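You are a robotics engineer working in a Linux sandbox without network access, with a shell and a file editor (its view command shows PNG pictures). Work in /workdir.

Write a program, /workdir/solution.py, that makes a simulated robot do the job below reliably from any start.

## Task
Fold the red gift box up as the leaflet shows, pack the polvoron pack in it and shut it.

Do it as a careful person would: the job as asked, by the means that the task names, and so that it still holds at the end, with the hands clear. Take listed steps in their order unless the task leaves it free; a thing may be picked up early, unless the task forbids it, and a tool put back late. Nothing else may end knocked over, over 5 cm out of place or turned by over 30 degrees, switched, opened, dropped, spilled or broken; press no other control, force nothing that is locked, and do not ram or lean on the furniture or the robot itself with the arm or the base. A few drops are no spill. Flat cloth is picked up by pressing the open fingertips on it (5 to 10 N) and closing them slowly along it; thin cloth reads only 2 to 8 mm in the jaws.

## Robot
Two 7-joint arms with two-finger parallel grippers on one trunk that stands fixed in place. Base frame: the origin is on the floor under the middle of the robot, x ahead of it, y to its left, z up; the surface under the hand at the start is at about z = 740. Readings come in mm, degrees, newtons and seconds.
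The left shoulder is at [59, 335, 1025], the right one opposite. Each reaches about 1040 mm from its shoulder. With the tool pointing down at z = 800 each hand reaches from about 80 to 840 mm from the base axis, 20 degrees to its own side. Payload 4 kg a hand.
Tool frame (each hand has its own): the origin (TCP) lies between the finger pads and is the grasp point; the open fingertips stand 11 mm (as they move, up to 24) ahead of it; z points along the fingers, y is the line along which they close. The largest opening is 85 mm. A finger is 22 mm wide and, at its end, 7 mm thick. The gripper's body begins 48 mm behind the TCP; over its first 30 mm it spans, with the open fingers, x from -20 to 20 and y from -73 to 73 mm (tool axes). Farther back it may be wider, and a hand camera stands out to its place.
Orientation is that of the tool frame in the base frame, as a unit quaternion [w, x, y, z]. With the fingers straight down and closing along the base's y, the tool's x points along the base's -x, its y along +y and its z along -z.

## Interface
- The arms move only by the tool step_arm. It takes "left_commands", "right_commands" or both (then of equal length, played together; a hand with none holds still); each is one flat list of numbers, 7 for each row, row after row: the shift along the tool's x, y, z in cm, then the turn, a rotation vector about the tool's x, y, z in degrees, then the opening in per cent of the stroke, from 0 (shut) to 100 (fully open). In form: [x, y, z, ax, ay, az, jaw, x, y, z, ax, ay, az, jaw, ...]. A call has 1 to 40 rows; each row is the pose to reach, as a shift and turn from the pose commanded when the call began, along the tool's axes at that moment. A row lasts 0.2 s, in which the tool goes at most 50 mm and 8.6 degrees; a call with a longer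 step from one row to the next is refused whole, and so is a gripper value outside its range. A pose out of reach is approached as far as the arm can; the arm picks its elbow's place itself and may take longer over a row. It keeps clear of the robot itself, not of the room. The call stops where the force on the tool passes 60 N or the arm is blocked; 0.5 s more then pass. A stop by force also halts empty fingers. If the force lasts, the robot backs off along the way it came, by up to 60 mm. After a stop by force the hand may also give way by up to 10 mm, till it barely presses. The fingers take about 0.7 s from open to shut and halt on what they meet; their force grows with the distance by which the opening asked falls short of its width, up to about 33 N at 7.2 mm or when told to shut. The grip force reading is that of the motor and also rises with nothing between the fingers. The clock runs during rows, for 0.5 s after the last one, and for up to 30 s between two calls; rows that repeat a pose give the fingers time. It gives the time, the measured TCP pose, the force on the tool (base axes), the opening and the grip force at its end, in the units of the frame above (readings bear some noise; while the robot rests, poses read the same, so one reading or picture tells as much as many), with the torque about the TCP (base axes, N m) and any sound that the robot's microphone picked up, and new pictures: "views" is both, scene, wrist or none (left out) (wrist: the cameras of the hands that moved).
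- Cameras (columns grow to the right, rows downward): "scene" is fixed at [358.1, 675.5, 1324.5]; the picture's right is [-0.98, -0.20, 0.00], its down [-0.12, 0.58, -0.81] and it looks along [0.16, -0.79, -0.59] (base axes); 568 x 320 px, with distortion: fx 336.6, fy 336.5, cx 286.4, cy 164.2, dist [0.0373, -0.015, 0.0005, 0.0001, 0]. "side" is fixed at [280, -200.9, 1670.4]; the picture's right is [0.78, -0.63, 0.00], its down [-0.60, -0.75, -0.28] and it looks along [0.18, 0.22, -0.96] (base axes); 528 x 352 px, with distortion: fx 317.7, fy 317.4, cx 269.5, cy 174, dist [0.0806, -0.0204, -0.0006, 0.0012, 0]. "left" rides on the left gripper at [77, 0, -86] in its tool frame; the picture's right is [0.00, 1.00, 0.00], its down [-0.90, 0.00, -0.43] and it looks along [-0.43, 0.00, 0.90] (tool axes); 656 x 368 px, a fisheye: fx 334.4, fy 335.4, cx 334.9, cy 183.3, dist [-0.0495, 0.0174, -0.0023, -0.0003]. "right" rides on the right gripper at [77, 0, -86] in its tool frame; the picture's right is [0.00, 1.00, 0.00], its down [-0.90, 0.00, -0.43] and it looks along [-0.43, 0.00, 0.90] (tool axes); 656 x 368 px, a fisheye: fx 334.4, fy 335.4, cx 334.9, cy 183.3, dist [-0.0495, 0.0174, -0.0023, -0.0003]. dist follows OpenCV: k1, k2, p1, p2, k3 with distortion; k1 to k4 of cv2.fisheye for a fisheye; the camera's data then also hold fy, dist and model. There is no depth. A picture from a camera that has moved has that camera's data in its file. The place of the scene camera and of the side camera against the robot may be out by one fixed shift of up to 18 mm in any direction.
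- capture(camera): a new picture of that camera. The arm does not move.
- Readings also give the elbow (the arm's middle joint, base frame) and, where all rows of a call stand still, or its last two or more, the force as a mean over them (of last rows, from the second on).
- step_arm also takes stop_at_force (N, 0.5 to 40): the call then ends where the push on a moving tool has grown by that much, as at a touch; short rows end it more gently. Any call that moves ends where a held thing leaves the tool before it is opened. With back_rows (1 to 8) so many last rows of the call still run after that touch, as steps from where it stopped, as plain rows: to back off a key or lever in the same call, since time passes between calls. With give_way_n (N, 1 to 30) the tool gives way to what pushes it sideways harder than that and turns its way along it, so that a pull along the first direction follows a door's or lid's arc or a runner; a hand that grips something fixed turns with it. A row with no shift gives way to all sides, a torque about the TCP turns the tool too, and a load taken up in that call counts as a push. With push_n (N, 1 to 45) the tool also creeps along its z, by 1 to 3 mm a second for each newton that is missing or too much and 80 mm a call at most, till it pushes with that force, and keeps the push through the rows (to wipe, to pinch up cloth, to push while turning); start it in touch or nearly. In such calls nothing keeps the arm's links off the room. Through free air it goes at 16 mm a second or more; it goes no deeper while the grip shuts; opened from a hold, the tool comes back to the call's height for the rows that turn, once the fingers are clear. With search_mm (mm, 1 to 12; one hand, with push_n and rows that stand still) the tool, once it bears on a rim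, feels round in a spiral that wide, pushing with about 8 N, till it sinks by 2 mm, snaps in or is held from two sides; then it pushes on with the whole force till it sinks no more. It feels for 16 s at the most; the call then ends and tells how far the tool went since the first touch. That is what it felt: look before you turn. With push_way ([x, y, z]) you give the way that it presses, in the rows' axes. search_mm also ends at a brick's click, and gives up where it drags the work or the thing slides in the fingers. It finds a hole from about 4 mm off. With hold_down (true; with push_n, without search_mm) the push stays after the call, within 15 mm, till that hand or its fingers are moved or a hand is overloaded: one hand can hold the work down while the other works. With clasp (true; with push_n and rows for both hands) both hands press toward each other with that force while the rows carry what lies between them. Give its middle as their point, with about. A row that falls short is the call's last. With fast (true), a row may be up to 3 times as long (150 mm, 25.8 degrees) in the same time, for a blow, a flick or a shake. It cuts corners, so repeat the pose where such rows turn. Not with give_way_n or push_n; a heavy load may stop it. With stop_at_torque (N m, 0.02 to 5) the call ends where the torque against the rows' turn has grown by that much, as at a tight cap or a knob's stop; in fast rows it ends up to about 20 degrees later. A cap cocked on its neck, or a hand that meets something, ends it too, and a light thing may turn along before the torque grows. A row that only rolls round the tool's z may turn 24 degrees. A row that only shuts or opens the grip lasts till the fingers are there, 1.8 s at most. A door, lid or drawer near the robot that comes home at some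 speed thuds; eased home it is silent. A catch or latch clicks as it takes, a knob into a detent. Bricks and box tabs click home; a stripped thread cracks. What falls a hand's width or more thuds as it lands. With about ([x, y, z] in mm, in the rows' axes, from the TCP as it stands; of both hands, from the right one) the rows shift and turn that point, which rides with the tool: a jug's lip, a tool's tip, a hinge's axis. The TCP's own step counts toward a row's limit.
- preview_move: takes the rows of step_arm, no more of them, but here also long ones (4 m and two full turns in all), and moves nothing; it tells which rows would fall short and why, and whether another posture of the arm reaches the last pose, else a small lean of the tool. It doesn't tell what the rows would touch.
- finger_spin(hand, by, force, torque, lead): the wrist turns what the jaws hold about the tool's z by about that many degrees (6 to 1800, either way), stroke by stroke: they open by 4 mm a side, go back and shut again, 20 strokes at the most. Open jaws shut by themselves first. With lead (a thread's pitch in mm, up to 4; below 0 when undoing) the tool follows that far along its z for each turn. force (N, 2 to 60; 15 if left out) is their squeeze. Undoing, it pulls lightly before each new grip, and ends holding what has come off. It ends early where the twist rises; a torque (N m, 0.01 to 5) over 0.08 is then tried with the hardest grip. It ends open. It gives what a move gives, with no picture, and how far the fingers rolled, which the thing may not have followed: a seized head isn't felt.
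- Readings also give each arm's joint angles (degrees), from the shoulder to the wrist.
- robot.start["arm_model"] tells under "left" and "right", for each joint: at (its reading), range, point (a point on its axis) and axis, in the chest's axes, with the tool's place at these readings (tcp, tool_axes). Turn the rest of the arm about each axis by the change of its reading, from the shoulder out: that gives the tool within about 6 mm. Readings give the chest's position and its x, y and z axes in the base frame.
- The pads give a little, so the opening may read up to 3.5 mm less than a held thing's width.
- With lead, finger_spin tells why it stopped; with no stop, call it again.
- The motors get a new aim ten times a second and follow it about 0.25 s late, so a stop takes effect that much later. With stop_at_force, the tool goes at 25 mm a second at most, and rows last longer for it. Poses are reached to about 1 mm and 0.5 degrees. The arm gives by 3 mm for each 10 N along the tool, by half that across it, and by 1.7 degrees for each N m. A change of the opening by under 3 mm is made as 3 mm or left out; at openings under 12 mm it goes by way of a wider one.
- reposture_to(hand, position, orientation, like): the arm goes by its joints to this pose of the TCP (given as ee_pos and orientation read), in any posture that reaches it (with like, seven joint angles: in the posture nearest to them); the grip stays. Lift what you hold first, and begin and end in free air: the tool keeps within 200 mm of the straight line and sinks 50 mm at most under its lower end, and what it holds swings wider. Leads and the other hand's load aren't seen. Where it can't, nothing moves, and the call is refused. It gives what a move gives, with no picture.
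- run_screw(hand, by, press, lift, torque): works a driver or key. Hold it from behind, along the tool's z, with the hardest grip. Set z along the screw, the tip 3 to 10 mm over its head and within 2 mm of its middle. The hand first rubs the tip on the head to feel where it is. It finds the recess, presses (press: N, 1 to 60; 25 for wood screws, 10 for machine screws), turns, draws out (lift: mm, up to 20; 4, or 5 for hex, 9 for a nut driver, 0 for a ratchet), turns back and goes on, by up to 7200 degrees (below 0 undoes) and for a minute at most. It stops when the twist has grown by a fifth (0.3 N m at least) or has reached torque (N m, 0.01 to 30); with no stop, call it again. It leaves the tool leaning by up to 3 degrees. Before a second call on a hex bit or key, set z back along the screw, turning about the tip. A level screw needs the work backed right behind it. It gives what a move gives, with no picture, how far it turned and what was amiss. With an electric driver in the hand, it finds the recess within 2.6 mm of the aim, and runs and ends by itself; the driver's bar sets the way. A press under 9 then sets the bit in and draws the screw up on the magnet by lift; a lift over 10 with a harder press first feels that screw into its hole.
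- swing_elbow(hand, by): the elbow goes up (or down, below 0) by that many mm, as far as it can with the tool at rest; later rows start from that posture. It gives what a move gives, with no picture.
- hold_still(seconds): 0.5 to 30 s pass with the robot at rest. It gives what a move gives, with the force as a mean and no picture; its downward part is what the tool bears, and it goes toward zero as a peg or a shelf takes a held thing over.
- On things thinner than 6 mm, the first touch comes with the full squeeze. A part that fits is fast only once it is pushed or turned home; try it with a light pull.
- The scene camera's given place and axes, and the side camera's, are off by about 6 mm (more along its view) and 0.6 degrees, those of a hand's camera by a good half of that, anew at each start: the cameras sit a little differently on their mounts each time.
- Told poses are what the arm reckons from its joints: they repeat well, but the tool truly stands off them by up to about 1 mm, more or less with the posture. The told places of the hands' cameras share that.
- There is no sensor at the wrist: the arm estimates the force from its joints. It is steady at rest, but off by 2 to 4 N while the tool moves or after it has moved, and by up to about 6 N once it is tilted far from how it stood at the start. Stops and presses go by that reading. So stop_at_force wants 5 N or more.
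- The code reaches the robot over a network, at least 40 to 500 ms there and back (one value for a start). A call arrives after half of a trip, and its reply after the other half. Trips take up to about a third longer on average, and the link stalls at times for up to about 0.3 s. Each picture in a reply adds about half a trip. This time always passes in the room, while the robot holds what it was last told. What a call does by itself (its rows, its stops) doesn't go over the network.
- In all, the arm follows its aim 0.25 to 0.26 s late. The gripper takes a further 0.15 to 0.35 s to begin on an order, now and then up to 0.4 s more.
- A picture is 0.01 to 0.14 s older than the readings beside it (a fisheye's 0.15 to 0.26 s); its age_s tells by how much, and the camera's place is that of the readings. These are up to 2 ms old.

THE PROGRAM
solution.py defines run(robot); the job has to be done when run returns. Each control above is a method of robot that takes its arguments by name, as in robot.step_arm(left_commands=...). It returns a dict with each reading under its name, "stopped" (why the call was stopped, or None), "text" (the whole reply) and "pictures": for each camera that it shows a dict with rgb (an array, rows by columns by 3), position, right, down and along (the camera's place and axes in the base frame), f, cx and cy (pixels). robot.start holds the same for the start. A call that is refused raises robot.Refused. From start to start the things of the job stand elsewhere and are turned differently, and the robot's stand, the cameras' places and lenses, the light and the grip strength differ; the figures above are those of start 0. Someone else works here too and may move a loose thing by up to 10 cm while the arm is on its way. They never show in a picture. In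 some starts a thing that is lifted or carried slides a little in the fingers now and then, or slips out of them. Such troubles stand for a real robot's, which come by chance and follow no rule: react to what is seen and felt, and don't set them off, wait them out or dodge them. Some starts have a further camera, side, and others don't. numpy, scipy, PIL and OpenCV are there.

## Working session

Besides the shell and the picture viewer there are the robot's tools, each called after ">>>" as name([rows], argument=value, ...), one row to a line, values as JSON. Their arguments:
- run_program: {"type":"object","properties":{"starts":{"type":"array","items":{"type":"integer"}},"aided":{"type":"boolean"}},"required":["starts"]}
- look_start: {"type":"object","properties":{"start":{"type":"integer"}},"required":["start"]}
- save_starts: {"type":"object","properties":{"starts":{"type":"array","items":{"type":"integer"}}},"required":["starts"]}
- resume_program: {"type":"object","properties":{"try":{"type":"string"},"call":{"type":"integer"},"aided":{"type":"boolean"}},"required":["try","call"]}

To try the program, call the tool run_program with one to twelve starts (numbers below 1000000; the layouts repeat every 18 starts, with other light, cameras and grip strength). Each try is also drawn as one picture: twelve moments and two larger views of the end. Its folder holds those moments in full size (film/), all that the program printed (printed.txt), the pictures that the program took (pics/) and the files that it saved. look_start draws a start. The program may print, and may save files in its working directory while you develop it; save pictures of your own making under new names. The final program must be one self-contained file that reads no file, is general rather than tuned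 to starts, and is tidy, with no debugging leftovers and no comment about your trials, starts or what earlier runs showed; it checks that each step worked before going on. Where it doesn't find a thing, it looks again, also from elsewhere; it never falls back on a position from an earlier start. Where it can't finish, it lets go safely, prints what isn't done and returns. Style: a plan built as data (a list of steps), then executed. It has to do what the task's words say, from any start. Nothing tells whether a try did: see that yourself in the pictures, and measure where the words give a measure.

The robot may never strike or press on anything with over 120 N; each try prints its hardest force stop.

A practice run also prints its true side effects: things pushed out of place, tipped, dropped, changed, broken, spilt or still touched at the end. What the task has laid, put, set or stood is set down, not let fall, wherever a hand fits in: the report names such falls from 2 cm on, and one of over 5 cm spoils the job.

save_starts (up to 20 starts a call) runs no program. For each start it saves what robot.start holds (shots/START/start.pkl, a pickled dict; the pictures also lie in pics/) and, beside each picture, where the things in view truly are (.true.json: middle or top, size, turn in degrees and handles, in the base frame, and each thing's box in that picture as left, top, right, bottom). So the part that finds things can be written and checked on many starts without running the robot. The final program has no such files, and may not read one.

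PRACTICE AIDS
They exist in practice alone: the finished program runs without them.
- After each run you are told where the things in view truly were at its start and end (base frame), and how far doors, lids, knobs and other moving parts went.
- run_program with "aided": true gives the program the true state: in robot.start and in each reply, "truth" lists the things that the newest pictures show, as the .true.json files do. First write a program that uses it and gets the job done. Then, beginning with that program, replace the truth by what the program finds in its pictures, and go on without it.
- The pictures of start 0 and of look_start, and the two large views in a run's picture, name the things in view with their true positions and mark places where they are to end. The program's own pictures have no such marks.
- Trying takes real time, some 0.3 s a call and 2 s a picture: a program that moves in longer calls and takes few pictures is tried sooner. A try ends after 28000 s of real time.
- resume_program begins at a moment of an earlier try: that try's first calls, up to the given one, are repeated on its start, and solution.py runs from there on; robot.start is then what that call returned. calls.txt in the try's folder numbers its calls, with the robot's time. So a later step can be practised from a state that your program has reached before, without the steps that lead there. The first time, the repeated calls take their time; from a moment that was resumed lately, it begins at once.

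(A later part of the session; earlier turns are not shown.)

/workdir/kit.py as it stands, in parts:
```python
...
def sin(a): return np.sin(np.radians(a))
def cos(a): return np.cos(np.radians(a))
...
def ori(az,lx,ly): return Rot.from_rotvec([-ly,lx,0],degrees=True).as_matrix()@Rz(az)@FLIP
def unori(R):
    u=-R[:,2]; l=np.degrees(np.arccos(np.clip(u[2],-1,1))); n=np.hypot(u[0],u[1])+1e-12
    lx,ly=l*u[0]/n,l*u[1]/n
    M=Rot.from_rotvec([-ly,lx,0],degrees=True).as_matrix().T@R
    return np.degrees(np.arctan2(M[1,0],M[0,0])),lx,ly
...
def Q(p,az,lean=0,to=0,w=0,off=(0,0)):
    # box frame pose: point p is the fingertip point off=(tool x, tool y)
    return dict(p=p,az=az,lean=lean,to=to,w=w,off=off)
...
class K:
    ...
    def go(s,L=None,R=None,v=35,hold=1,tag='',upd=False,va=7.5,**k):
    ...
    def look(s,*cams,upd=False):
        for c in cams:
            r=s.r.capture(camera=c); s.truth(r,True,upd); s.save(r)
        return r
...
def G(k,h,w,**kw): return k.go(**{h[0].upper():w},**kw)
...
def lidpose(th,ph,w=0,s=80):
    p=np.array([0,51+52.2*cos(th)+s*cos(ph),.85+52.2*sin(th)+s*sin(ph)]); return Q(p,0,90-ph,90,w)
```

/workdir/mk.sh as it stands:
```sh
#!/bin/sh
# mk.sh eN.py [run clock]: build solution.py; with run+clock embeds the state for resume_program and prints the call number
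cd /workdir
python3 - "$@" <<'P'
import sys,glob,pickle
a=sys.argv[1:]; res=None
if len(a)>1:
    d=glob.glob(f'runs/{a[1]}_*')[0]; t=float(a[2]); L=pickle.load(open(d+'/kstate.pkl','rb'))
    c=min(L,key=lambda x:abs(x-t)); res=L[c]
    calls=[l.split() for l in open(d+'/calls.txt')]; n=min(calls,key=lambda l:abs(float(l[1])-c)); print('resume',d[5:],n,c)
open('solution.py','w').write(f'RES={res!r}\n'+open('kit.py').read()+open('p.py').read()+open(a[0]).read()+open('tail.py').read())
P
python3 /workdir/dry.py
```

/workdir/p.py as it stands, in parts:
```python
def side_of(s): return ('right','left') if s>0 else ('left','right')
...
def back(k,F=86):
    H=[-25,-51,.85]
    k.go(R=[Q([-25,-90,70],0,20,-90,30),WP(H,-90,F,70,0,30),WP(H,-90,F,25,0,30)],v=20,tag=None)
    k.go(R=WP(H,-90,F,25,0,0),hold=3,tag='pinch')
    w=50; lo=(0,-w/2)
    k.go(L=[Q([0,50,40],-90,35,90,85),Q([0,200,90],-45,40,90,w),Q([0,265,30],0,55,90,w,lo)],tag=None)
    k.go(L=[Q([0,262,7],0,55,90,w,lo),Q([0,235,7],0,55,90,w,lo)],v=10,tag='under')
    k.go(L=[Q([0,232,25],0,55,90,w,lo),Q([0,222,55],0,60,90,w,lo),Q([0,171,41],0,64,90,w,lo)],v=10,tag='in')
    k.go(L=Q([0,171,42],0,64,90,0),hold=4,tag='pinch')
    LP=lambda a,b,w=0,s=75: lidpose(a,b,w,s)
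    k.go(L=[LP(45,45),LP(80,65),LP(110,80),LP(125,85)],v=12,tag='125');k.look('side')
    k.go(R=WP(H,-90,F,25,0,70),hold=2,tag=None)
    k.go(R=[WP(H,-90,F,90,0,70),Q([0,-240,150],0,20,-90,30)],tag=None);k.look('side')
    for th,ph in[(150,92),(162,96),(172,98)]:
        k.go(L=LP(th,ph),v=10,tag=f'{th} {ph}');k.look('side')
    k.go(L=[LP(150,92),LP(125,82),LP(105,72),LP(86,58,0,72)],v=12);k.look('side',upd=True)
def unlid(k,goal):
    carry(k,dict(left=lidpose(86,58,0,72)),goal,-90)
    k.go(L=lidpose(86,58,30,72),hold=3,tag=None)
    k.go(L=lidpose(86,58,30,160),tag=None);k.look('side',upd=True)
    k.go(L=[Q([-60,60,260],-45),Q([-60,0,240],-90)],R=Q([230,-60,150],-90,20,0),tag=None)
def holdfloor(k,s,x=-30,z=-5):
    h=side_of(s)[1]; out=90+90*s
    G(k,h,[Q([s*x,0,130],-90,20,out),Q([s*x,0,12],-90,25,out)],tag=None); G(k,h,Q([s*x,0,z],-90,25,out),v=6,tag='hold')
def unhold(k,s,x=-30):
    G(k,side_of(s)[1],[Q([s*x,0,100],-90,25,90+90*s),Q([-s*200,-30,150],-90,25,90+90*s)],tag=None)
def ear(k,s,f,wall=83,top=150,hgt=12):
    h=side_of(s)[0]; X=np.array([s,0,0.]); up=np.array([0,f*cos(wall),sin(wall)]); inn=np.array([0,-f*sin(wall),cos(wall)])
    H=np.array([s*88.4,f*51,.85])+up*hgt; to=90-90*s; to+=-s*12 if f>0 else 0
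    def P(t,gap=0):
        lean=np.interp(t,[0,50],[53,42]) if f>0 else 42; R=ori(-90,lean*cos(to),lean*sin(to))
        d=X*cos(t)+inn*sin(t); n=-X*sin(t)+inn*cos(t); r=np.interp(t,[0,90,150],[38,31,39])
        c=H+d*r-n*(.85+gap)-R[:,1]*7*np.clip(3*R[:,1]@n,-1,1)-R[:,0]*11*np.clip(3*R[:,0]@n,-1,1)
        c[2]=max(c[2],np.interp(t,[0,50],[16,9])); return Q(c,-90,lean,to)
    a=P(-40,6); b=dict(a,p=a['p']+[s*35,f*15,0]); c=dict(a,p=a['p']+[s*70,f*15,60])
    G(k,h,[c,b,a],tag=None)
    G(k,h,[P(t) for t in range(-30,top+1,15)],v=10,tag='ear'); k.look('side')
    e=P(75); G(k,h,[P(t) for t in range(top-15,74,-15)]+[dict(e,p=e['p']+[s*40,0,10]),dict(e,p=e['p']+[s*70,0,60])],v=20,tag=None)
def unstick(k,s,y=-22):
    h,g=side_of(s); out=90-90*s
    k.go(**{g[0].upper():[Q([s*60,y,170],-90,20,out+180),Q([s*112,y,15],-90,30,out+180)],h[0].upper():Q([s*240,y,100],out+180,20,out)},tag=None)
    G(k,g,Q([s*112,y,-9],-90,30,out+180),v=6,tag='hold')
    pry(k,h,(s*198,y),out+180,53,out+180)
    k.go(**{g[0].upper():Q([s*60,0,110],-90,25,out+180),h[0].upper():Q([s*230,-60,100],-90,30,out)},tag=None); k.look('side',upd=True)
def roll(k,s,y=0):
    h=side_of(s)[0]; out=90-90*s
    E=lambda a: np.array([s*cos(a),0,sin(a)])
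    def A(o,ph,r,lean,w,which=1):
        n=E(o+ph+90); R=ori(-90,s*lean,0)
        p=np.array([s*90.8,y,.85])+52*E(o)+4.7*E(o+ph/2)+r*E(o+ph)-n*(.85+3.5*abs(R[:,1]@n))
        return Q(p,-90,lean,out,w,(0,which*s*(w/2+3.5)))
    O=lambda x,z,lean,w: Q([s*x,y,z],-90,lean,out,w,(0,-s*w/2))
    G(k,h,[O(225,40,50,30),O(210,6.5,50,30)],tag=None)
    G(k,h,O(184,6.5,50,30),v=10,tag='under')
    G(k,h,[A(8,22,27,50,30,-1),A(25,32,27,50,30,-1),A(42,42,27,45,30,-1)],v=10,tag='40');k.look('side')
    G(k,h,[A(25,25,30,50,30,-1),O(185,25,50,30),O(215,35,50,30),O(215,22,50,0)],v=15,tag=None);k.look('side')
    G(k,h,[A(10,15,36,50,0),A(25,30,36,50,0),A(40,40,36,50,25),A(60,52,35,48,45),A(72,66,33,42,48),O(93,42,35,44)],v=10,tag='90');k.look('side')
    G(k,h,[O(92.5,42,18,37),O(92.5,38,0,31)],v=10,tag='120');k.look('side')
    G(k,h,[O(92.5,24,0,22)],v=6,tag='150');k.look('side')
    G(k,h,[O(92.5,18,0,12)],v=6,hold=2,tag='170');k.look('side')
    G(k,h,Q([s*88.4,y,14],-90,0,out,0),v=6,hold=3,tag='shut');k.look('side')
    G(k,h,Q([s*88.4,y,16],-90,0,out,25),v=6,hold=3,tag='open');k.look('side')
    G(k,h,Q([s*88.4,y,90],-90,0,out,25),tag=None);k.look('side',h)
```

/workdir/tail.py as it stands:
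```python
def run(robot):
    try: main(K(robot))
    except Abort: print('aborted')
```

>>> resume_program(try="022_start4", call=66, aided=true)

```text
start 4: the program ran to its end; ended at 197 s after 29 calls; force stops 0; side effects: gift box is still touched; picture: runs/023_start4/film.png
truly, at the start (base frame, mm): red gift box middle [383.0, 96.0, 741.0], turned -90.0 degrees; polvoron pack middle [426.0, -288.0, 753.0], turned -91.0 degrees; red gift box inside top [387.0, 96.0, 742.0], turned -90.0 degrees; red gift box left lid wing middle [537.0, 198.0, 741.0], turned to 0.0 degrees (shut 90.0, open 0.0); red gift box left back ear middle [458.0, 207.0, 741.0], turned to 0.0 degrees (shut 90.0, open 0.0); red gift box lid middle [536.0, 96.0, 741.0], turned to -0.0 degrees (shut 90.0, open 0.0); red gift box back wall middle [460.0, 96.0, 741.0], turned to -0.0 degrees (shut 90.0, open 0.0); red gift box tuck flap middle [608.0, 96.0, 741.0], turned to -0.0 degrees (shut 90.0, open 0.0); red gift box left outer wall middle [383.0, 213.0, 741.0], turned to -0.0 degrees (shut 90.0, open 0.0); red gift box left wall top middle [383.0, 242.0, 741.0], turned to -0.0 degrees (shut 90.0, open 0.0); red gift box left inner wall middle [383.0, 269.0, 741.0], turned to -0.0 degrees (shut 90.0, open 0.0); red gift box right inner wall middle [382.0, -76.0, 741.0], turned to -0.0 degrees (shut 90.0, open 0.0); red gift box right lid wing middle [537.0, -6.0, 741.0], turned to 0.0 degrees (shut 90.0, open 0.0); red gift box right wall top middle [382.0, -49.0, 741.0], turned to -0.0 degrees (shut 90.0, open 0.0); red gift box right back ear middle [458.0, -14.0, 741.0], turned to 0.0 degrees (shut 90.0, open 0.0); red gift box left front ear middle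 [308.0, 207.0, 741.0], turned to -0.0 degrees (shut 90.0, open 0.0)
truly, at the end (base frame, mm): red gift box middle [386.0, 154.0, 741.0], turned -90.0 degrees; polvoron pack middle [426.0, -288.0, 753.0], turned -91.0 degrees; red gift box inside top [390.0, 154.0, 742.0], turned -90.0 degrees; red gift box right inner wall middle [385.0, 50.0, 800.0], turned to 70.6 degrees (shut 90.0, open 0.0); red gift box front wall middle [331.0, 155.0, 766.0], turned to 81.6 degrees (shut 90.0, open 0.0); red gift box back wall middle [443.0, 154.0, 766.0], turned to 77.1 degrees (shut 90.0, open 0.0); red gift box right wall top middle [385.0, 29.0, 783.0], turned to 24.7 degrees (shut 90.0, open 0.0); red gift box left outer wall middle [386.0, 271.0, 741.0], turned to 0.0 degrees (shut 90.0, open 0.0); red gift box right front ear middle [352.0, 62.0, 768.0], turned to 80.1 degrees (shut 90.0, open 0.0); red gift box right back ear middle [421.0, 61.0, 770.0], turned to 76.5 degrees (shut 90.0, open 0.0); red gift box left back ear middle [449.0, 264.0, 763.0], turned to -16.4 degrees (shut 90.0, open 0.0); red gift box left front ear middle [320.0, 262.0, 763.0], turned to -32.7 degrees (shut 90.0, open 0.0); red gift box right outer wall middle [385.0, 47.0, 761.0], turned to 49.9 degrees (shut 90.0, open 0.0); red gift box right lid wing middle [483.0, 52.0, 829.0], turned to 0.2 degrees (shut 90.0, open 0.0); red gift box left wall top middle [386.0, 300.0, 741.0], turned to -0.1 degrees (shut 90.0, open 0.0); red gift box lid middle [483.0, 154.0, 828.0], turned to -30.6 degrees (shut 90.0, open 0.0)
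truly, parts that move: red gift box left lid wing turns from 90 (shut) to 0 (open) degrees: 0 at the start, 0 to 0.2 on the way, 0.2 at the end; red gift box left back ear turns from 90 (shut) to 0 (open) degrees: 0 at the start, -31.5 to 0.2 on the way, -16.4 at the end; red gift box lid turns from 90 (shut) to 0 (open) degrees: -0 at the start, -59.5 to 14.4 on the way, -30.6 at the end; red gift box back wall turns from 90 (shut) to 0 (open) degrees: -0 at the start, -0.1 to 157.4 on the way, 77.1 at the end; red gift box tuck flap turns from 90 (shut) to 0 (open) degrees: -0 at the start, -0 to 45.1 on the way, 8.6 at the end; red gift box left outer wall turns from 90 (shut) to 0 (open) degrees: -0 at the start, -0 to 0.2 on the way, 0 at the end; red gift box left wall top turns from 90 (shut) to 0 (open) degrees: -0 at the start, -0.1 to -0 on the way, -0.1 at the end; red gift box left inner wall turns from 90 (shut) to 0 (open) degrees: -0 at the start, -0 to 0.2 on the way, 0.2 at the end
   T: B=80 F=85 LBe=-17 LFe=-33 RBe=-17 RFe=-33 Ri=16 box [385.0, 155.0, 741.0] yaw -90.0 tilt 0 lid=-31
ear t156.3 R[ 60.1 -22.   11.5] F[0 2 0] w0 j7 61  
   T: B=80 F=82 LBe=-17 LFe=-33 RBe=-17 RFe=149 Ri=16 box [386.0, 155.0, 741.0] yaw -90.0 tilt 0 lid=-31
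ear t166.9 R[59.1 21.5 10.1] F[ 0 -2  0] w0 j7 60  
   T: B=76 F=82 LBe=-17 LFe=-33 RBe=146 RFe=77 Ri=16 box [386.0, 155.0, 741.0] yaw -90.0 tilt 0 lid=-31
under t173.5 R[174.6   0.1  17.9] F[ 2 -1  1] w30 j7 88  
40 t176.2 R[125.1  -0.2  79.8] F[ 2 -1 -1] w30 j7 76  
   T: B=76 F=82 LBe=-17 LFe=-33 RBe=76 RFe=78 Ri=29 Ro=43 Rt=8 box [386.0, 155.0, 741.0] yaw -90.0 tilt 0 lid=-31
   T: B=76 F=82 LBe=-17 LFe=-33 RFe=77 Ri=18 Ro=18 Rt=1 box [386.0, 155.0, 741.0] yaw -90.0 tilt 0 lid=-31
90 t184.5 R[75.  -0.3 55. ] F[ 1 -1  1] w44 j7 70  
   T: B=75 F=82 LBe=-16 LFe=-33 RBe=100 RFe=109 Ri=43 Ro=93 Rt=24 box [386.0, 155.0, 741.0] yaw -90.0 tilt 0 lid=-31
120 t186.9 R[77.1 -0.6 38.5] F[1 0 3] w30 j7 80  
   T: B=75 F=82 LBe=-16 LFe=-33 RBe=89 RFe=89 Ri=98 Ro=89 Rt=26 box [386.0, 155.0, 741.0] yaw -90.0 tilt 0 lid=-31
150 t189.2 R[80.6 -0.2 25.9] F[-2  0  5] w23 j7 79  
   T: B=75 F=82 LBe=-16 LFe=-33 RBe=89 RFe=90 Ri=119 Ro=90 Rt=29 box [386.0, 155.0, 741.0] yaw -90.0 tilt 0 lid=-31
170 t190.9 R[84.1 -0.3 21.5] F[-7  1  6] w15 j7 78  
   T: B=76 F=82 LBe=-16 LFe=-33 RBe=90 RFe=90 Ri=122 Ro=90 Rt=41 box [386.0, 155.0, 741.0] yaw -90.0 tilt 0 lid=-31
shut t192.7 R[87.1 -0.1 18.9] F[-2  0 11] w8 j7 78  
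   T: B=76 F=82 LBe=-16 LFe=-33 RBe=90 RFe=90 Ri=124 Ro=90 Rt=52 box [386.0, 155.0, 741.0] yaw -90.0 tilt 0 lid=-31
open t195.0 R[86.8 -0.2 18. ] F[-3  0  4] w26 j7 78  
   T: B=77 F=82 LBe=-16 LFe=-33 RBe=89 RFe=89 Ri=114 Ro=90 Rt=47 box [386.0, 155.0, 741.0] yaw -90.0 tilt 0 lid=-31
   T: B=77 F=82 LBe=-16 LFe=-33 RBe=76 RFe=80 Ri=71 Ro=50 Rt=25 box [386.0, 154.0, 741.0] yaw -90.0 tilt 0 lid=-31
   T: B=77 F=82 LBe=-16 LFe=-33 RBe=76 RFe=80 Ri=71 Ro=50 Rt=25 box [386.0, 154.0, 741.0] yaw -90.0 tilt 0 lid=-31
```

```bash
cd /workdir && cat > e16.py <<'E'
def main(k):
    for z in(10,6,2,-2):
        k.go(R=Q([88.4,0,z],-90),v=4,tag=str(z));k.look('side')
    k.go(R=Q([88.4,0,14],-90,w=25),hold=3);k.look('side')
    k.go(R=Q([88.4,0,90],-90,w=25));k.look('side','right')
E
./mk.sh e16.py 023 192.7
```

```text
resume 023_start4 ['89', '192.7', 's', 'step_arm'] 192.7
dry ok 13 calls 8 s
```

>>> resume_program(try="023_start4", call=89, aided=true)

```text
start 4: the program ran to its end; ended at 203 s after 13 calls; force stops 0; side effects: gift box is still touched; picture: runs/024_start4/film.png
truly, at the start (base frame, mm): red gift box middle [383.0, 96.0, 741.0], turned -90.0 degrees; polvoron pack middle [426.0, -288.0, 753.0], turned -91.0 degrees; red gift box inside top [387.0, 96.0, 742.0], turned -90.0 degrees; red gift box left lid wing middle [537.0, 198.0, 741.0], turned to 0.0 degrees (shut 90.0, open 0.0); red gift box left back ear middle [458.0, 207.0, 741.0], turned to 0.0 degrees (shut 90.0, open 0.0); red gift box lid middle [536.0, 96.0, 741.0], turned to -0.0 degrees (shut 90.0, open 0.0); red gift box back wall middle [460.0, 96.0, 741.0], turned to -0.0 degrees (shut 90.0, open 0.0); red gift box tuck flap middle [608.0, 96.0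, 741.0], turned to -0.0 degrees (shut 90.0, open 0.0); red gift box left outer wall middle [383.0, 213.0, 741.0], turned to -0.0 degrees (shut 90.0, open 0.0); red gift box left wall top middle [383.0, 242.0, 741.0], turned to -0.0 degrees (shut 90.0, open 0.0); red gift box left inner wall middle [383.0, 269.0, 741.0], turned to -0.0 degrees (shut 90.0, open 0.0); red gift box right inner wall middle [382.0, -76.0, 741.0], turned to -0.0 degrees (shut 90.0, open 0.0); red gift box right lid wing middle [537.0, -6.0, 741.0], turned to 0.0 degrees (shut 90.0, open 0.0); red gift box right wall top middle [382.0, -49.0, 741.0], turned to -0.0 degrees (shut 90.0, open 0.0); red gift box right back ear middle [458.0, -14.0, 741.0], turned to 0.0 degrees (shut 90.0, open 0.0); red gift box left front ear middle [308.0, 207.0, 741.0], turned to -0.0 degrees (shut 90.0, open 0.0)
truly, at the end (base frame, mm): red gift box middle [386.0, 154.0, 741.0], turned -90.0 degrees; polvoron pack middle [426.0, -288.0, 753.0], turned -91.0 degrees; red gift box inside top [390.0, 154.0, 742.0], turned -90.0 degrees; red gift box right inner wall middle [386.0, 52.0, 797.0], turned to 71.2 degrees (shut 90.0, open 0.0); red gift box front wall middle [331.0, 155.0, 766.0], turned to 81.7 degrees (shut 90.0, open 0.0); red gift box back wall middle [442.0, 154.0, 767.0], turned to 79.2 degrees (shut 90.0, open 0.0); red gift box right wall top middle [385.0, 30.0, 783.0], turned to 31.3 degrees (shut 90.0, open 0.0); red gift box left outer wall middle [386.0, 271.0, 741.0], turned to 0.0 degrees (shut 90.0, open 0.0); red gift box right front ear middle [353.0, 62.0, 768.0], turned to 80.2 degrees (shut 90.0, open 0.0); red gift box right back ear middle [420.0, 61.0, 769.0], turned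 to 78.2 degrees (shut 90.0, open 0.0); red gift box left back ear middle [448.0, 264.0, 764.0], turned to -16.4 degrees (shut 90.0, open 0.0); red gift box left front ear middle [320.0, 262.0, 763.0], turned to -32.8 degrees (shut 90.0, open 0.0); red gift box right outer wall middle [386.0, 47.0, 761.0], turned to 50.0 degrees (shut 90.0, open 0.0); red gift box right lid wing middle [480.0, 53.0, 831.0], turned to 0.2 degrees (shut 90.0, open 0.0); red gift box left wall top middle [386.0, 300.0, 741.0], turned to -0.1 degrees (shut 90.0, open 0.0); red gift box lid middle [480.0, 154.0, 830.0], turned to -30.6 degrees (shut 90.0, open 0.0)
truly, parts that move: red gift box left lid wing turns from 90 (shut) to 0 (open) degrees: 0 at the start, 0 to 0.2 on the way, 0.2 at the end; red gift box left back ear turns from 90 (shut) to 0 (open) degrees: 0 at the start, -16.6 to 0 on the way, -16.4 at the end; red gift box lid turns from 90 (shut) to 0 (open) degrees: -0 at the start, -30.6 to -0 on the way, -30.6 at the end; red gift box back wall turns from 90 (shut) to 0 (open) degrees: -0 at the start, -0 to 80 on the way, 79.2 at the end; red gift box tuck flap turns from 90 (shut) to 0 (open) degrees: -0 at the start, -0 to -0 on the way, -0 at the end; red gift box left outer wall turns from 90 (shut) to 0 (open) degrees: -0 at the start, -0 to -0 on the way, 0 at the end; red gift box left wall top turns from 90 (shut) to 0 (open) degrees: -0 at the start, -0.1 to -0 on the way, -0.1 at the end; red gift box left inner wall turns from 90 (shut) to 0 (open) degrees: -0 at the start, -0 to 0.2 on the way, 0.2 at the end
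   T: B=76 F=82 LBe=-16 LFe=-33 RBe=90 RFe=90 Ri=124 Ro=90 Rt=52 box [386.0, 155.0, 741.0] yaw -90.0 tilt 0 lid=-31
10 t193.9 R[87.7  0.1 16.2] F[ 0 -1 13] w8 j7 78  
   T: B=77 F=82 LBe=-16 LFe=-33 RBe=90 RFe=90 Ri=123 Ro=90 Rt=54 box [386.0, 155.0, 741.0] yaw -90.0 tilt 0 lid=-31
6 t195.8 R[88.6  0.5 11.4] F[ 1  1 12] w6 j7 78  
   T: B=78 F=82 LBe=-16 LFe=-33 RBe=90 RFe=90 Ri=123 Ro=90 Rt=56 box [386.0, 155.0, 741.0] yaw -90.0 tilt 0 lid=-31
2 t197.2 R[88.6  0.5 11.3] F[ 2  0 18] w6 j7 78  
   T: B=78 F=82 LBe=-16 LFe=-33 RBe=90 RFe=90 Ri=122 Ro=90 Rt=58 box [386.0, 155.0, 741.0] yaw -90.0 tilt 0 lid=-31
-2 t198.6 R[88.6  0.5 11.2] F[ 4 -1 26] w6 j7 78  
   T: B=79 F=82 LBe=-16 LFe=-33 RBe=90 RFe=90 Ri=120 Ro=90 Rt=60 box [386.0, 155.0, 741.0] yaw -90.0 tilt 0 lid=-31
 t200.5 R[88.1 -0.6 13.9] F[-1  0  0] w26 j7 78  
   T: B=79 F=82 LBe=-16 LFe=-33 RBe=89 RFe=89 Ri=113 Ro=90 Rt=52 box [386.0, 155.0, 741.0] yaw -90.0 tilt 0 lid=-31
 t202.5 R[88.8 -0.1 90.5] F[ 0 -1 -1] w25 j7 81  
   T: B=79 F=82 LBe=-16 LFe=-33 RBe=78 RFe=80 Ri=71 Ro=50 Rt=31 box [386.0, 154.0, 741.0] yaw -90.0 tilt 0 lid=-31
   T: B=79 F=82 LBe=-16 LFe=-33 RBe=78 RFe=80 Ri=71 Ro=50 Rt=31 box [386.0, 154.0, 741.0] yaw -90.0 tilt 0 lid=-31
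```

```bash
cd /workdir && python3 - <<'E'
s=open('p.py').read()
s=s.replace("""    G(k,h,Q([s*88.4,y,14],-90,0,out,0),v=6,hold=3,tag='shut');k.look('side')
""","""    G(k,h,Q([s*88.4,y,14],-90,0,out,0),v=6,hold=3,tag='shut');k.look('side')
    G(k,h,Q([s*88.4,y,-2],-90,0,out,0),v=6,hold=3,tag='press');k.look('side')
""").replace(";k.look('side')\n    G(k,h,[A(25,25","\n    G(k,h,[A(25,25").replace("v=15,tag=None);k.look('side')\n    G(k,h,[A(10,15","v=15,tag=None)\n    G(k,h,[A(10,15")
open('p.py','w').write(s)
E
cat > e16.py <<'E'
def main(k):
    LP=lambda a,b,w=0,s=75: lidpose(a,b,w,s)
    for th,ph in[(180,110),(190,114)]:
        k.go(L=LP(th,ph),v=10,tag=f'{th} {ph}');k.look('side')
    k.go(L=[LP(150,95),LP(125,82),LP(105,72),LP(86,58,0,72)],v=12);k.look('side',upd=True)
    unlid(k,(390,150))
    unstick(k,1);holdfloor(k,1);ear(k,1,-1);ear(k,1,1);roll(k,1)
E
./mk.sh e16.py 022 103.1
```

```text
resume 022_start4 ['47', '103.1', 's', 'step_arm'] 103.1
dry ok 52 calls 105 s
```

>>> resume_program(try="022_start4", call=47, aided=true)

```text
start 4: the program ran to its end; ended at 202 s after 51 calls; force stops 0; side effects: gift box is still touched; picture: runs/025_start4/film.png
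truly, at the start (base frame, mm): red gift box middle [383.0, 96.0, 741.0], turned -90.0 degrees; polvoron pack middle [426.0, -288.0, 753.0], turned -91.0 degrees; red gift box inside top [387.0, 96.0, 742.0], turned -90.0 degrees; red gift box left lid wing middle [537.0, 198.0, 741.0], turned to 0.0 degrees (shut 90.0, open 0.0); red gift box left back ear middle [458.0, 207.0, 741.0], turned to 0.0 degrees (shut 90.0, open 0.0); red gift box lid middle [536.0, 96.0, 741.0], turned to -0.0 degrees (shut 90.0, open 0.0); red gift box back wall middle [460.0, 96.0, 741.0], turned to -0.0 degrees (shut 90.0, open 0.0); red gift box tuck flap middle [608.0, 96.0, 741.0], turned to -0.0 degrees (shut 90.0, open 0.0); red gift box left outer wall middle [383.0, 213.0, 741.0], turned to -0.0 degrees (shut 90.0, open 0.0); red gift box left wall top middle [383.0, 242.0, 741.0], turned to -0.0 degrees (shut 90.0, open 0.0); red gift box left inner wall middle [383.0, 269.0, 741.0], turned to -0.0 degrees (shut 90.0, open 0.0); red gift box right inner wall middle [382.0, -76.0, 741.0], turned to -0.0 degrees (shut 90.0, open 0.0); red gift box right lid wing middle [537.0, -6.0, 741.0], turned to 0.0 degrees (shut 90.0, open 0.0); red gift box right wall top middle [382.0, -49.0, 741.0], turned to -0.0 degrees (shut 90.0, open 0.0); red gift box right back ear middle [458.0, -14.0, 741.0], turned to 0.0 degrees (shut 90.0, open 0.0); red gift box left front ear middle [308.0, 207.0, 741.0], turned to -0.0 degrees (shut 90.0, open 0.0)
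truly, at the end (base frame, mm): red gift box middle [393.0, 154.0, 741.0], turned -91.0 degrees; polvoron pack middle [426.0, -288.0, 753.0], turned -91.0 degrees; red gift box inside top [397.0, 154.0, 742.0], turned -91.0 degrees; red gift box right wall top middle [392.0, 65.0, 793.0], turned to 90.6 degrees (shut 90.0, open 0.0); red gift box back wall middle [445.0, 153.0, 767.0], turned to 87.8 degrees (shut 90.0, open 0.0); red gift box front wall middle [341.0, 154.0, 767.0], turned to 87.8 degrees (shut 90.0, open 0.0); red gift box left outer wall middle [395.0, 271.0, 741.0], turned to 0.0 degrees (shut 90.0, open 0.0); red gift box right lid wing middle [473.0, 51.0, 836.0], turned to 0.2 degrees (shut 90.0, open 0.0); red gift box right inner wall middle [392.0, 68.0, 768.0], turned to 88.6 degrees (shut 90.0, open 0.0); red gift box right outer wall middle [392.0, 63.0, 767.0], turned to 89.4 degrees (shut 90.0, open 0.0); red gift box left back ear middle [461.0, 258.0, 765.0], turned to -41.4 degrees (shut 90.0, open 0.0); red gift box right front ear middle [363.0, 66.0, 766.0], turned to 89.4 degrees (shut 90.0, open 0.0); red gift box left front ear middle [331.0, 261.0, 765.0], turned to -32.9 degrees (shut 90.0, open 0.0); red gift box right back ear middle [422.0, 65.0, 766.0], turned to 89.4 degrees (shut 90.0, open 0.0); red gift box left wall top middle [395.0, 299.0, 741.0], turned to -0.1 degrees (shut 90.0, open 0.0); red gift box lid middle [473.0, 153.0, 835.0], turned to -30.0 degrees (shut 90.0, open 0.0)
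truly, parts that move: red gift box left lid wing turns from 90 (shut) to 0 (open) degrees: 0 at the start, 0 to 0.2 on the way, 0.2 at the end; red gift box left back ear turns from 90 (shut) to 0 (open) degrees: 0 at the start, -81.9 to 0.2 on the way, -41.4 at the end; red gift box lid turns from 90 (shut) to 0 (open) degrees: -0 at the start, -59.1 to 14.4 on the way, -30 at the end; red gift box back wall turns from 90 (shut) to 0 (open) degrees: -0 at the start, -0.1 to 169.1 on the way, 87.8 at the end; red gift box tuck flap turns from 90 (shut) to 0 (open) degrees: -0 at the start, -1.7 to 45.1 on the way, 7.5 at the end; red gift box left outer wall turns from 90 (shut) to 0 (open) degrees: -0 at the start, -0 to 0.2 on the way, 0 at the end; red gift box left wall top turns from 90 (shut) to 0 (open) degrees: -0 at the start, -0.1 to -0 on the way, -0.1 at the end; red gift box left inner wall turns from 90 (shut) to 0 (open) degrees: -0 at the start, -0 to 0.2 on the way, 0.2 at the end
53 tk=-2
 t110.1 L[ -0.2  92.5 115. ] F[-1  2  5] w2 j7 -22  
   T: B=85 F=85 LBe=-42 LFe=-33 RBe=-42 box [406.0, 132.0, 741.0] yaw -3.0 tilt 0 lid=-28 tk=2
carry t116.4 L[  0.3  92.9 114.7] F[-3  0  3] w2 j7 39  
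   T: B=89 F=85 LBe=-42 RBe=-42 RFe=-33 box [391.0, 148.0, 741.0] yaw -91.0 tilt 0 lid=-31 tk=8
hold t134.0 L[113.5 -22.    2. ] F[-6 -2 27] w0 j7 70  
pre t139.0 R[208.6 -22.7  -1. ] F[11  1  6] w0 j7 25  
pry t142.1 R[184.6 -22.8  28.8] F[0 1 0] w0 j7 41  
   T: B=89 F=85 LBe=-42 LFe=-33 RBe=-42 RFe=-33 Ri=3 Rt=12 box [393.0, 154.0, 741.0] yaw -91.0 tilt 0 lid=-31 tk=8
hold t151.1 L[-29.7   0.3   2. ] F[-6 -4 19] w0 j7 109  
ear t158.9 R[ 60.  -21.7  11.4] F[1 0 0] w0 j7 115  
   T: B=89 F=82 LBe=-42 LFe=-33 RBe=-42 RFe=148 Ri=3 Rt=12 box [393.0, 154.0, 741.0] yaw -91.0 tilt 0 lid=-31
ear t169.4 R[59.3 21.2 10. ] F[ 1 -1 -1] w0 j7 128  
   T: B=86 F=82 LBe=-42 LFe=-33 RBe=148 RFe=77 Ri=3 Rt=12 box [393.0, 154.0, 741.0] yaw -91.0 tilt 0 lid=-30
under t176.1 R[174.4  -0.9  18.6] F[2 0 0] w30 j7 127  
40 t178.8 R[125.2  -0.1  79.5] F[ 1 -1  0] w30 j7 118  
90 t186.6 R[75.5 -0.2 55.5] F[1 1 2] w45 j7 114  
   T: B=83 F=82 LBe=-41 LFe=-33 RBe=90 RFe=90 Ri=15 Ro=90 Rt=52 box [393.0, 154.0, 741.0] yaw -91.0 tilt 0 lid=-30
120 t189.0 R[76.9 -0.5 39.8] F[1 0 3] w30 j7 105  
   T: B=83 F=82 LBe=-41 LFe=-33 RBe=90 RFe=93 Ri=33 Ro=90 Rt=86 box [393.0, 154.0, 741.0] yaw -91.0 tilt 0 lid=-30
150 t190.7 R[81.9 -0.5 24.3] F[-2  0  2] w22 j7 104  
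   T: B=83 F=83 LBe=-41 LFe=-33 RBe=89 RFe=90 Ri=64 Ro=89 Rt=88 box [393.0, 154.0, 741.0] yaw -91.0 tilt 0 lid=-30
170 t193.4 R[86.2  0.5 19.5] F[-1 -1  6] w11 j7 104  
   T: B=84 F=83 LBe=-41 LFe=-33 RBe=89 RFe=89 Ri=96 Ro=89 Rt=77 box [393.0, 154.0, 741.0] yaw -91.0 tilt 0 lid=-30
shut t195.1 R[88.5 -0.1 16.7] F[0 0 7] w6 j7 104  
   T: B=83 F=83 LBe=-41 LFe=-33 RBe=90 RFe=90 Ri=107 Ro=90 Rt=73 box [393.0, 154.0, 741.0] yaw -91.0 tilt 0 lid=-30
press t197.3 R[88.2  0.5 12.5] F[ 7 -5 29] w6 j7 104  heard: click
   T: B=87 F=87 LBe=-41 LFe=-33 RBe=90 RFe=90 Ri=88 Ro=90 Rt=93 box [393.0, 154.0, 741.0] yaw -91.0 tilt 0 lid=-30
open t199.5 R[88.6 -0.7 16. ] F[ 1  0 -1] w25 j7 104  
   T: B=88 F=88 LBe=-41 LFe=-33 RBe=89 RFe=89 Ri=89 Ro=89 Rt=91 box [393.0, 154.0, 741.0] yaw -91.0 tilt 0 lid=-30
   T: B=88 F=88 LBe=-41 LFe=-33 RBe=89 RFe=89 Ri=89 Ro=89 Rt=91 box [393.0, 154.0, 741.0] yaw -91.0 tilt 0 lid=-30
   T: B=88 F=88 LBe=-41 LFe=-33 RBe=89 RFe=89 Ri=89 Ro=89 Rt=91 box [393.0, 154.0, 741.0] yaw -91.0 tilt 0 lid=-30
```

```bash
cd /workdir
python3 - <<'E'
s=open('p.py').read()
s=s.replace("""    for th,ph in[(150,92),(162,96),(172,98)]:
        k.go(L=LP(th,ph),v=10,tag=f'{th} {ph}');k.look('side')
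    k.go(L=[LP(150,92)""","""    k.go(L=[LP(150,95),LP(165,102),LP(180,110),LP(190,114)],v=10,tag='over');k.look('side')
    k.go(L=[LP(150,95)""")
for t in("'90')","'120')","'150')","'170')","'shut')","'open')"): s=s.replace("tag="+t+";k.look('side')","tag="+t)
s=s.replace("a=P(-40,6)","a=P(-48,6)")
s+='''
EX=np.array([1.,0,0])
def QA(p,axis,xdir,w=0,off=(0,0)):
    z=-np.array(axis)/np.linalg.norm(axis); x=np.array(xdir)-z*(z@xdir); x/=np.linalg.norm(x)
    az,lx,ly=unori(np.c_[x,np.cross(z,x),z]); return Q(p,az,np.hypot(lx,ly),np.degrees(np.arctan2(ly,lx)),w,off)
HL=np.array([0,52.8,53.])
def EV(a): return np.array([0,cos(a),sin(a)])
def pack(k):
    t=[t for t in k.look('side')['truth'] if t['name']=='polvoron pack'][0]
    o,y=k.o,k.yaw; k.o=np.r_[t['centre'][:2],740.]; k.yaw=t['yaw']
    k.go(R=[Q([0,0,150],180,w=80),Q([0,0,11],180,w=80)],tag='at')
    k.go(R=Q([0,0,11],180,w=49),hold=3,tag='grip'); print(k.last['right_grasp_force'])
    k.go(R=Q([0,0,120],180,w=49),tag='up')
    k.o,k.yaw=o,y
    k.go(R=[Q([0,0,120],180,w=49),Q([0,0,30],180,w=49)],tag='over')
    k.go(R=Q([0,0,12],180,w=49),v=5,tag='down')
    k.go(R=Q([0,0,12],180,w=60),hold=3,tag='open')
    k.go(R=[Q([0,0,100],180,w=60),Q([200,0,150],180,w=60)],tag=None);k.look('side',upd=True)
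def lidgrip(k,s,w,u=80,ph=58,tilt=15):
    ax=EV(ph)*cos(tilt)-s*EX*sin(tilt)
    return QA(HL+EV(ph)*80+s*22*EX+ax*(u-80),ax,s*EX,w)
def wing(k,s,ph=58,top=180,r=32,u=66):
    h,g=side_of(s); e=EV(ph); n=EV(ph+90); X=s*EX
    G(k,g,[lidgrip(k,s,40,190),lidgrip(k,s,40)],tag=None); G(k,g,lidgrip(k,s,0),hold=3,tag='pinch')
    H=HL+X*82.4+e*u
    def P(t,gap=0):
        b=np.interp(t,[60,170],[0,25]); ax=(e*cos(45)+X*sin(45))*cos(b)+n*sin(b); q=QA(H,ax,n); R=ori(q['az'],q['lean']*cos(q['to']),q['lean']*sin(q['to']))
        d=X*cos(t)+n*sin(t); m=-X*sin(t)+n*cos(t)
        q['p']=H+d*r-m*(.85+gap)-R[:,1]*7*np.clip(3*R[:,1]@m,-1,1)-R[:,0]*11*np.clip(3*R[:,0]@m,-1,1); return q
    a=P(0,10); G(k,h,[dict(a,p=a['p']+X*70+Z*30),dict(a,p=a['p']+X*40),a],tag=None)
    G(k,h,[P(t) for t in range(0,top+1,15)],v=10,tag='wing'); k.look('side')
    b=P(75); G(k,h,[P(t) for t in range(top-15,74,-15)]+[dict(b,p=b['p']+X*50+Z*10),dict(b,p=b['p']+X*100+Z*50)],v=20,tag=None)
def unpinch(k,s):
    g=side_of(s)[1]
    G(k,g,lidgrip(k,s,40),hold=3,tag=None); a=lidgrip(k,s,40,180); G(k,g,[a,dict(a,p=a['p']-s*EX*170)],tag=None); k.look('side',upd=True)
'''
open('p.py','w').write(s)
E
cat > e16.py <<'E'
def main(k):
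    k.go(R=Q([200,-30,150],-90,25,0),tag=None)
    unhold(k,1)
    unstick(k,-1);holdfloor(k,-1);ear(k,-1,-1,88);ear(k,-1,1,88);roll(k,-1)
    k.go(L=Q([-200,-30,150],-90,25,180),tag=None);unhold(k,-1);k.look('side',upd=True)
    pack(k)
    wing(k,1);unpinch(k,1);wing(k,-1);k.look('side','scene')
E
./mk.sh e16.py 025 201.5
```

```text
resume 025_start4 ['97', '201.4', 's', 'capture'] 201.5
dry ok 68 calls 171 s
```

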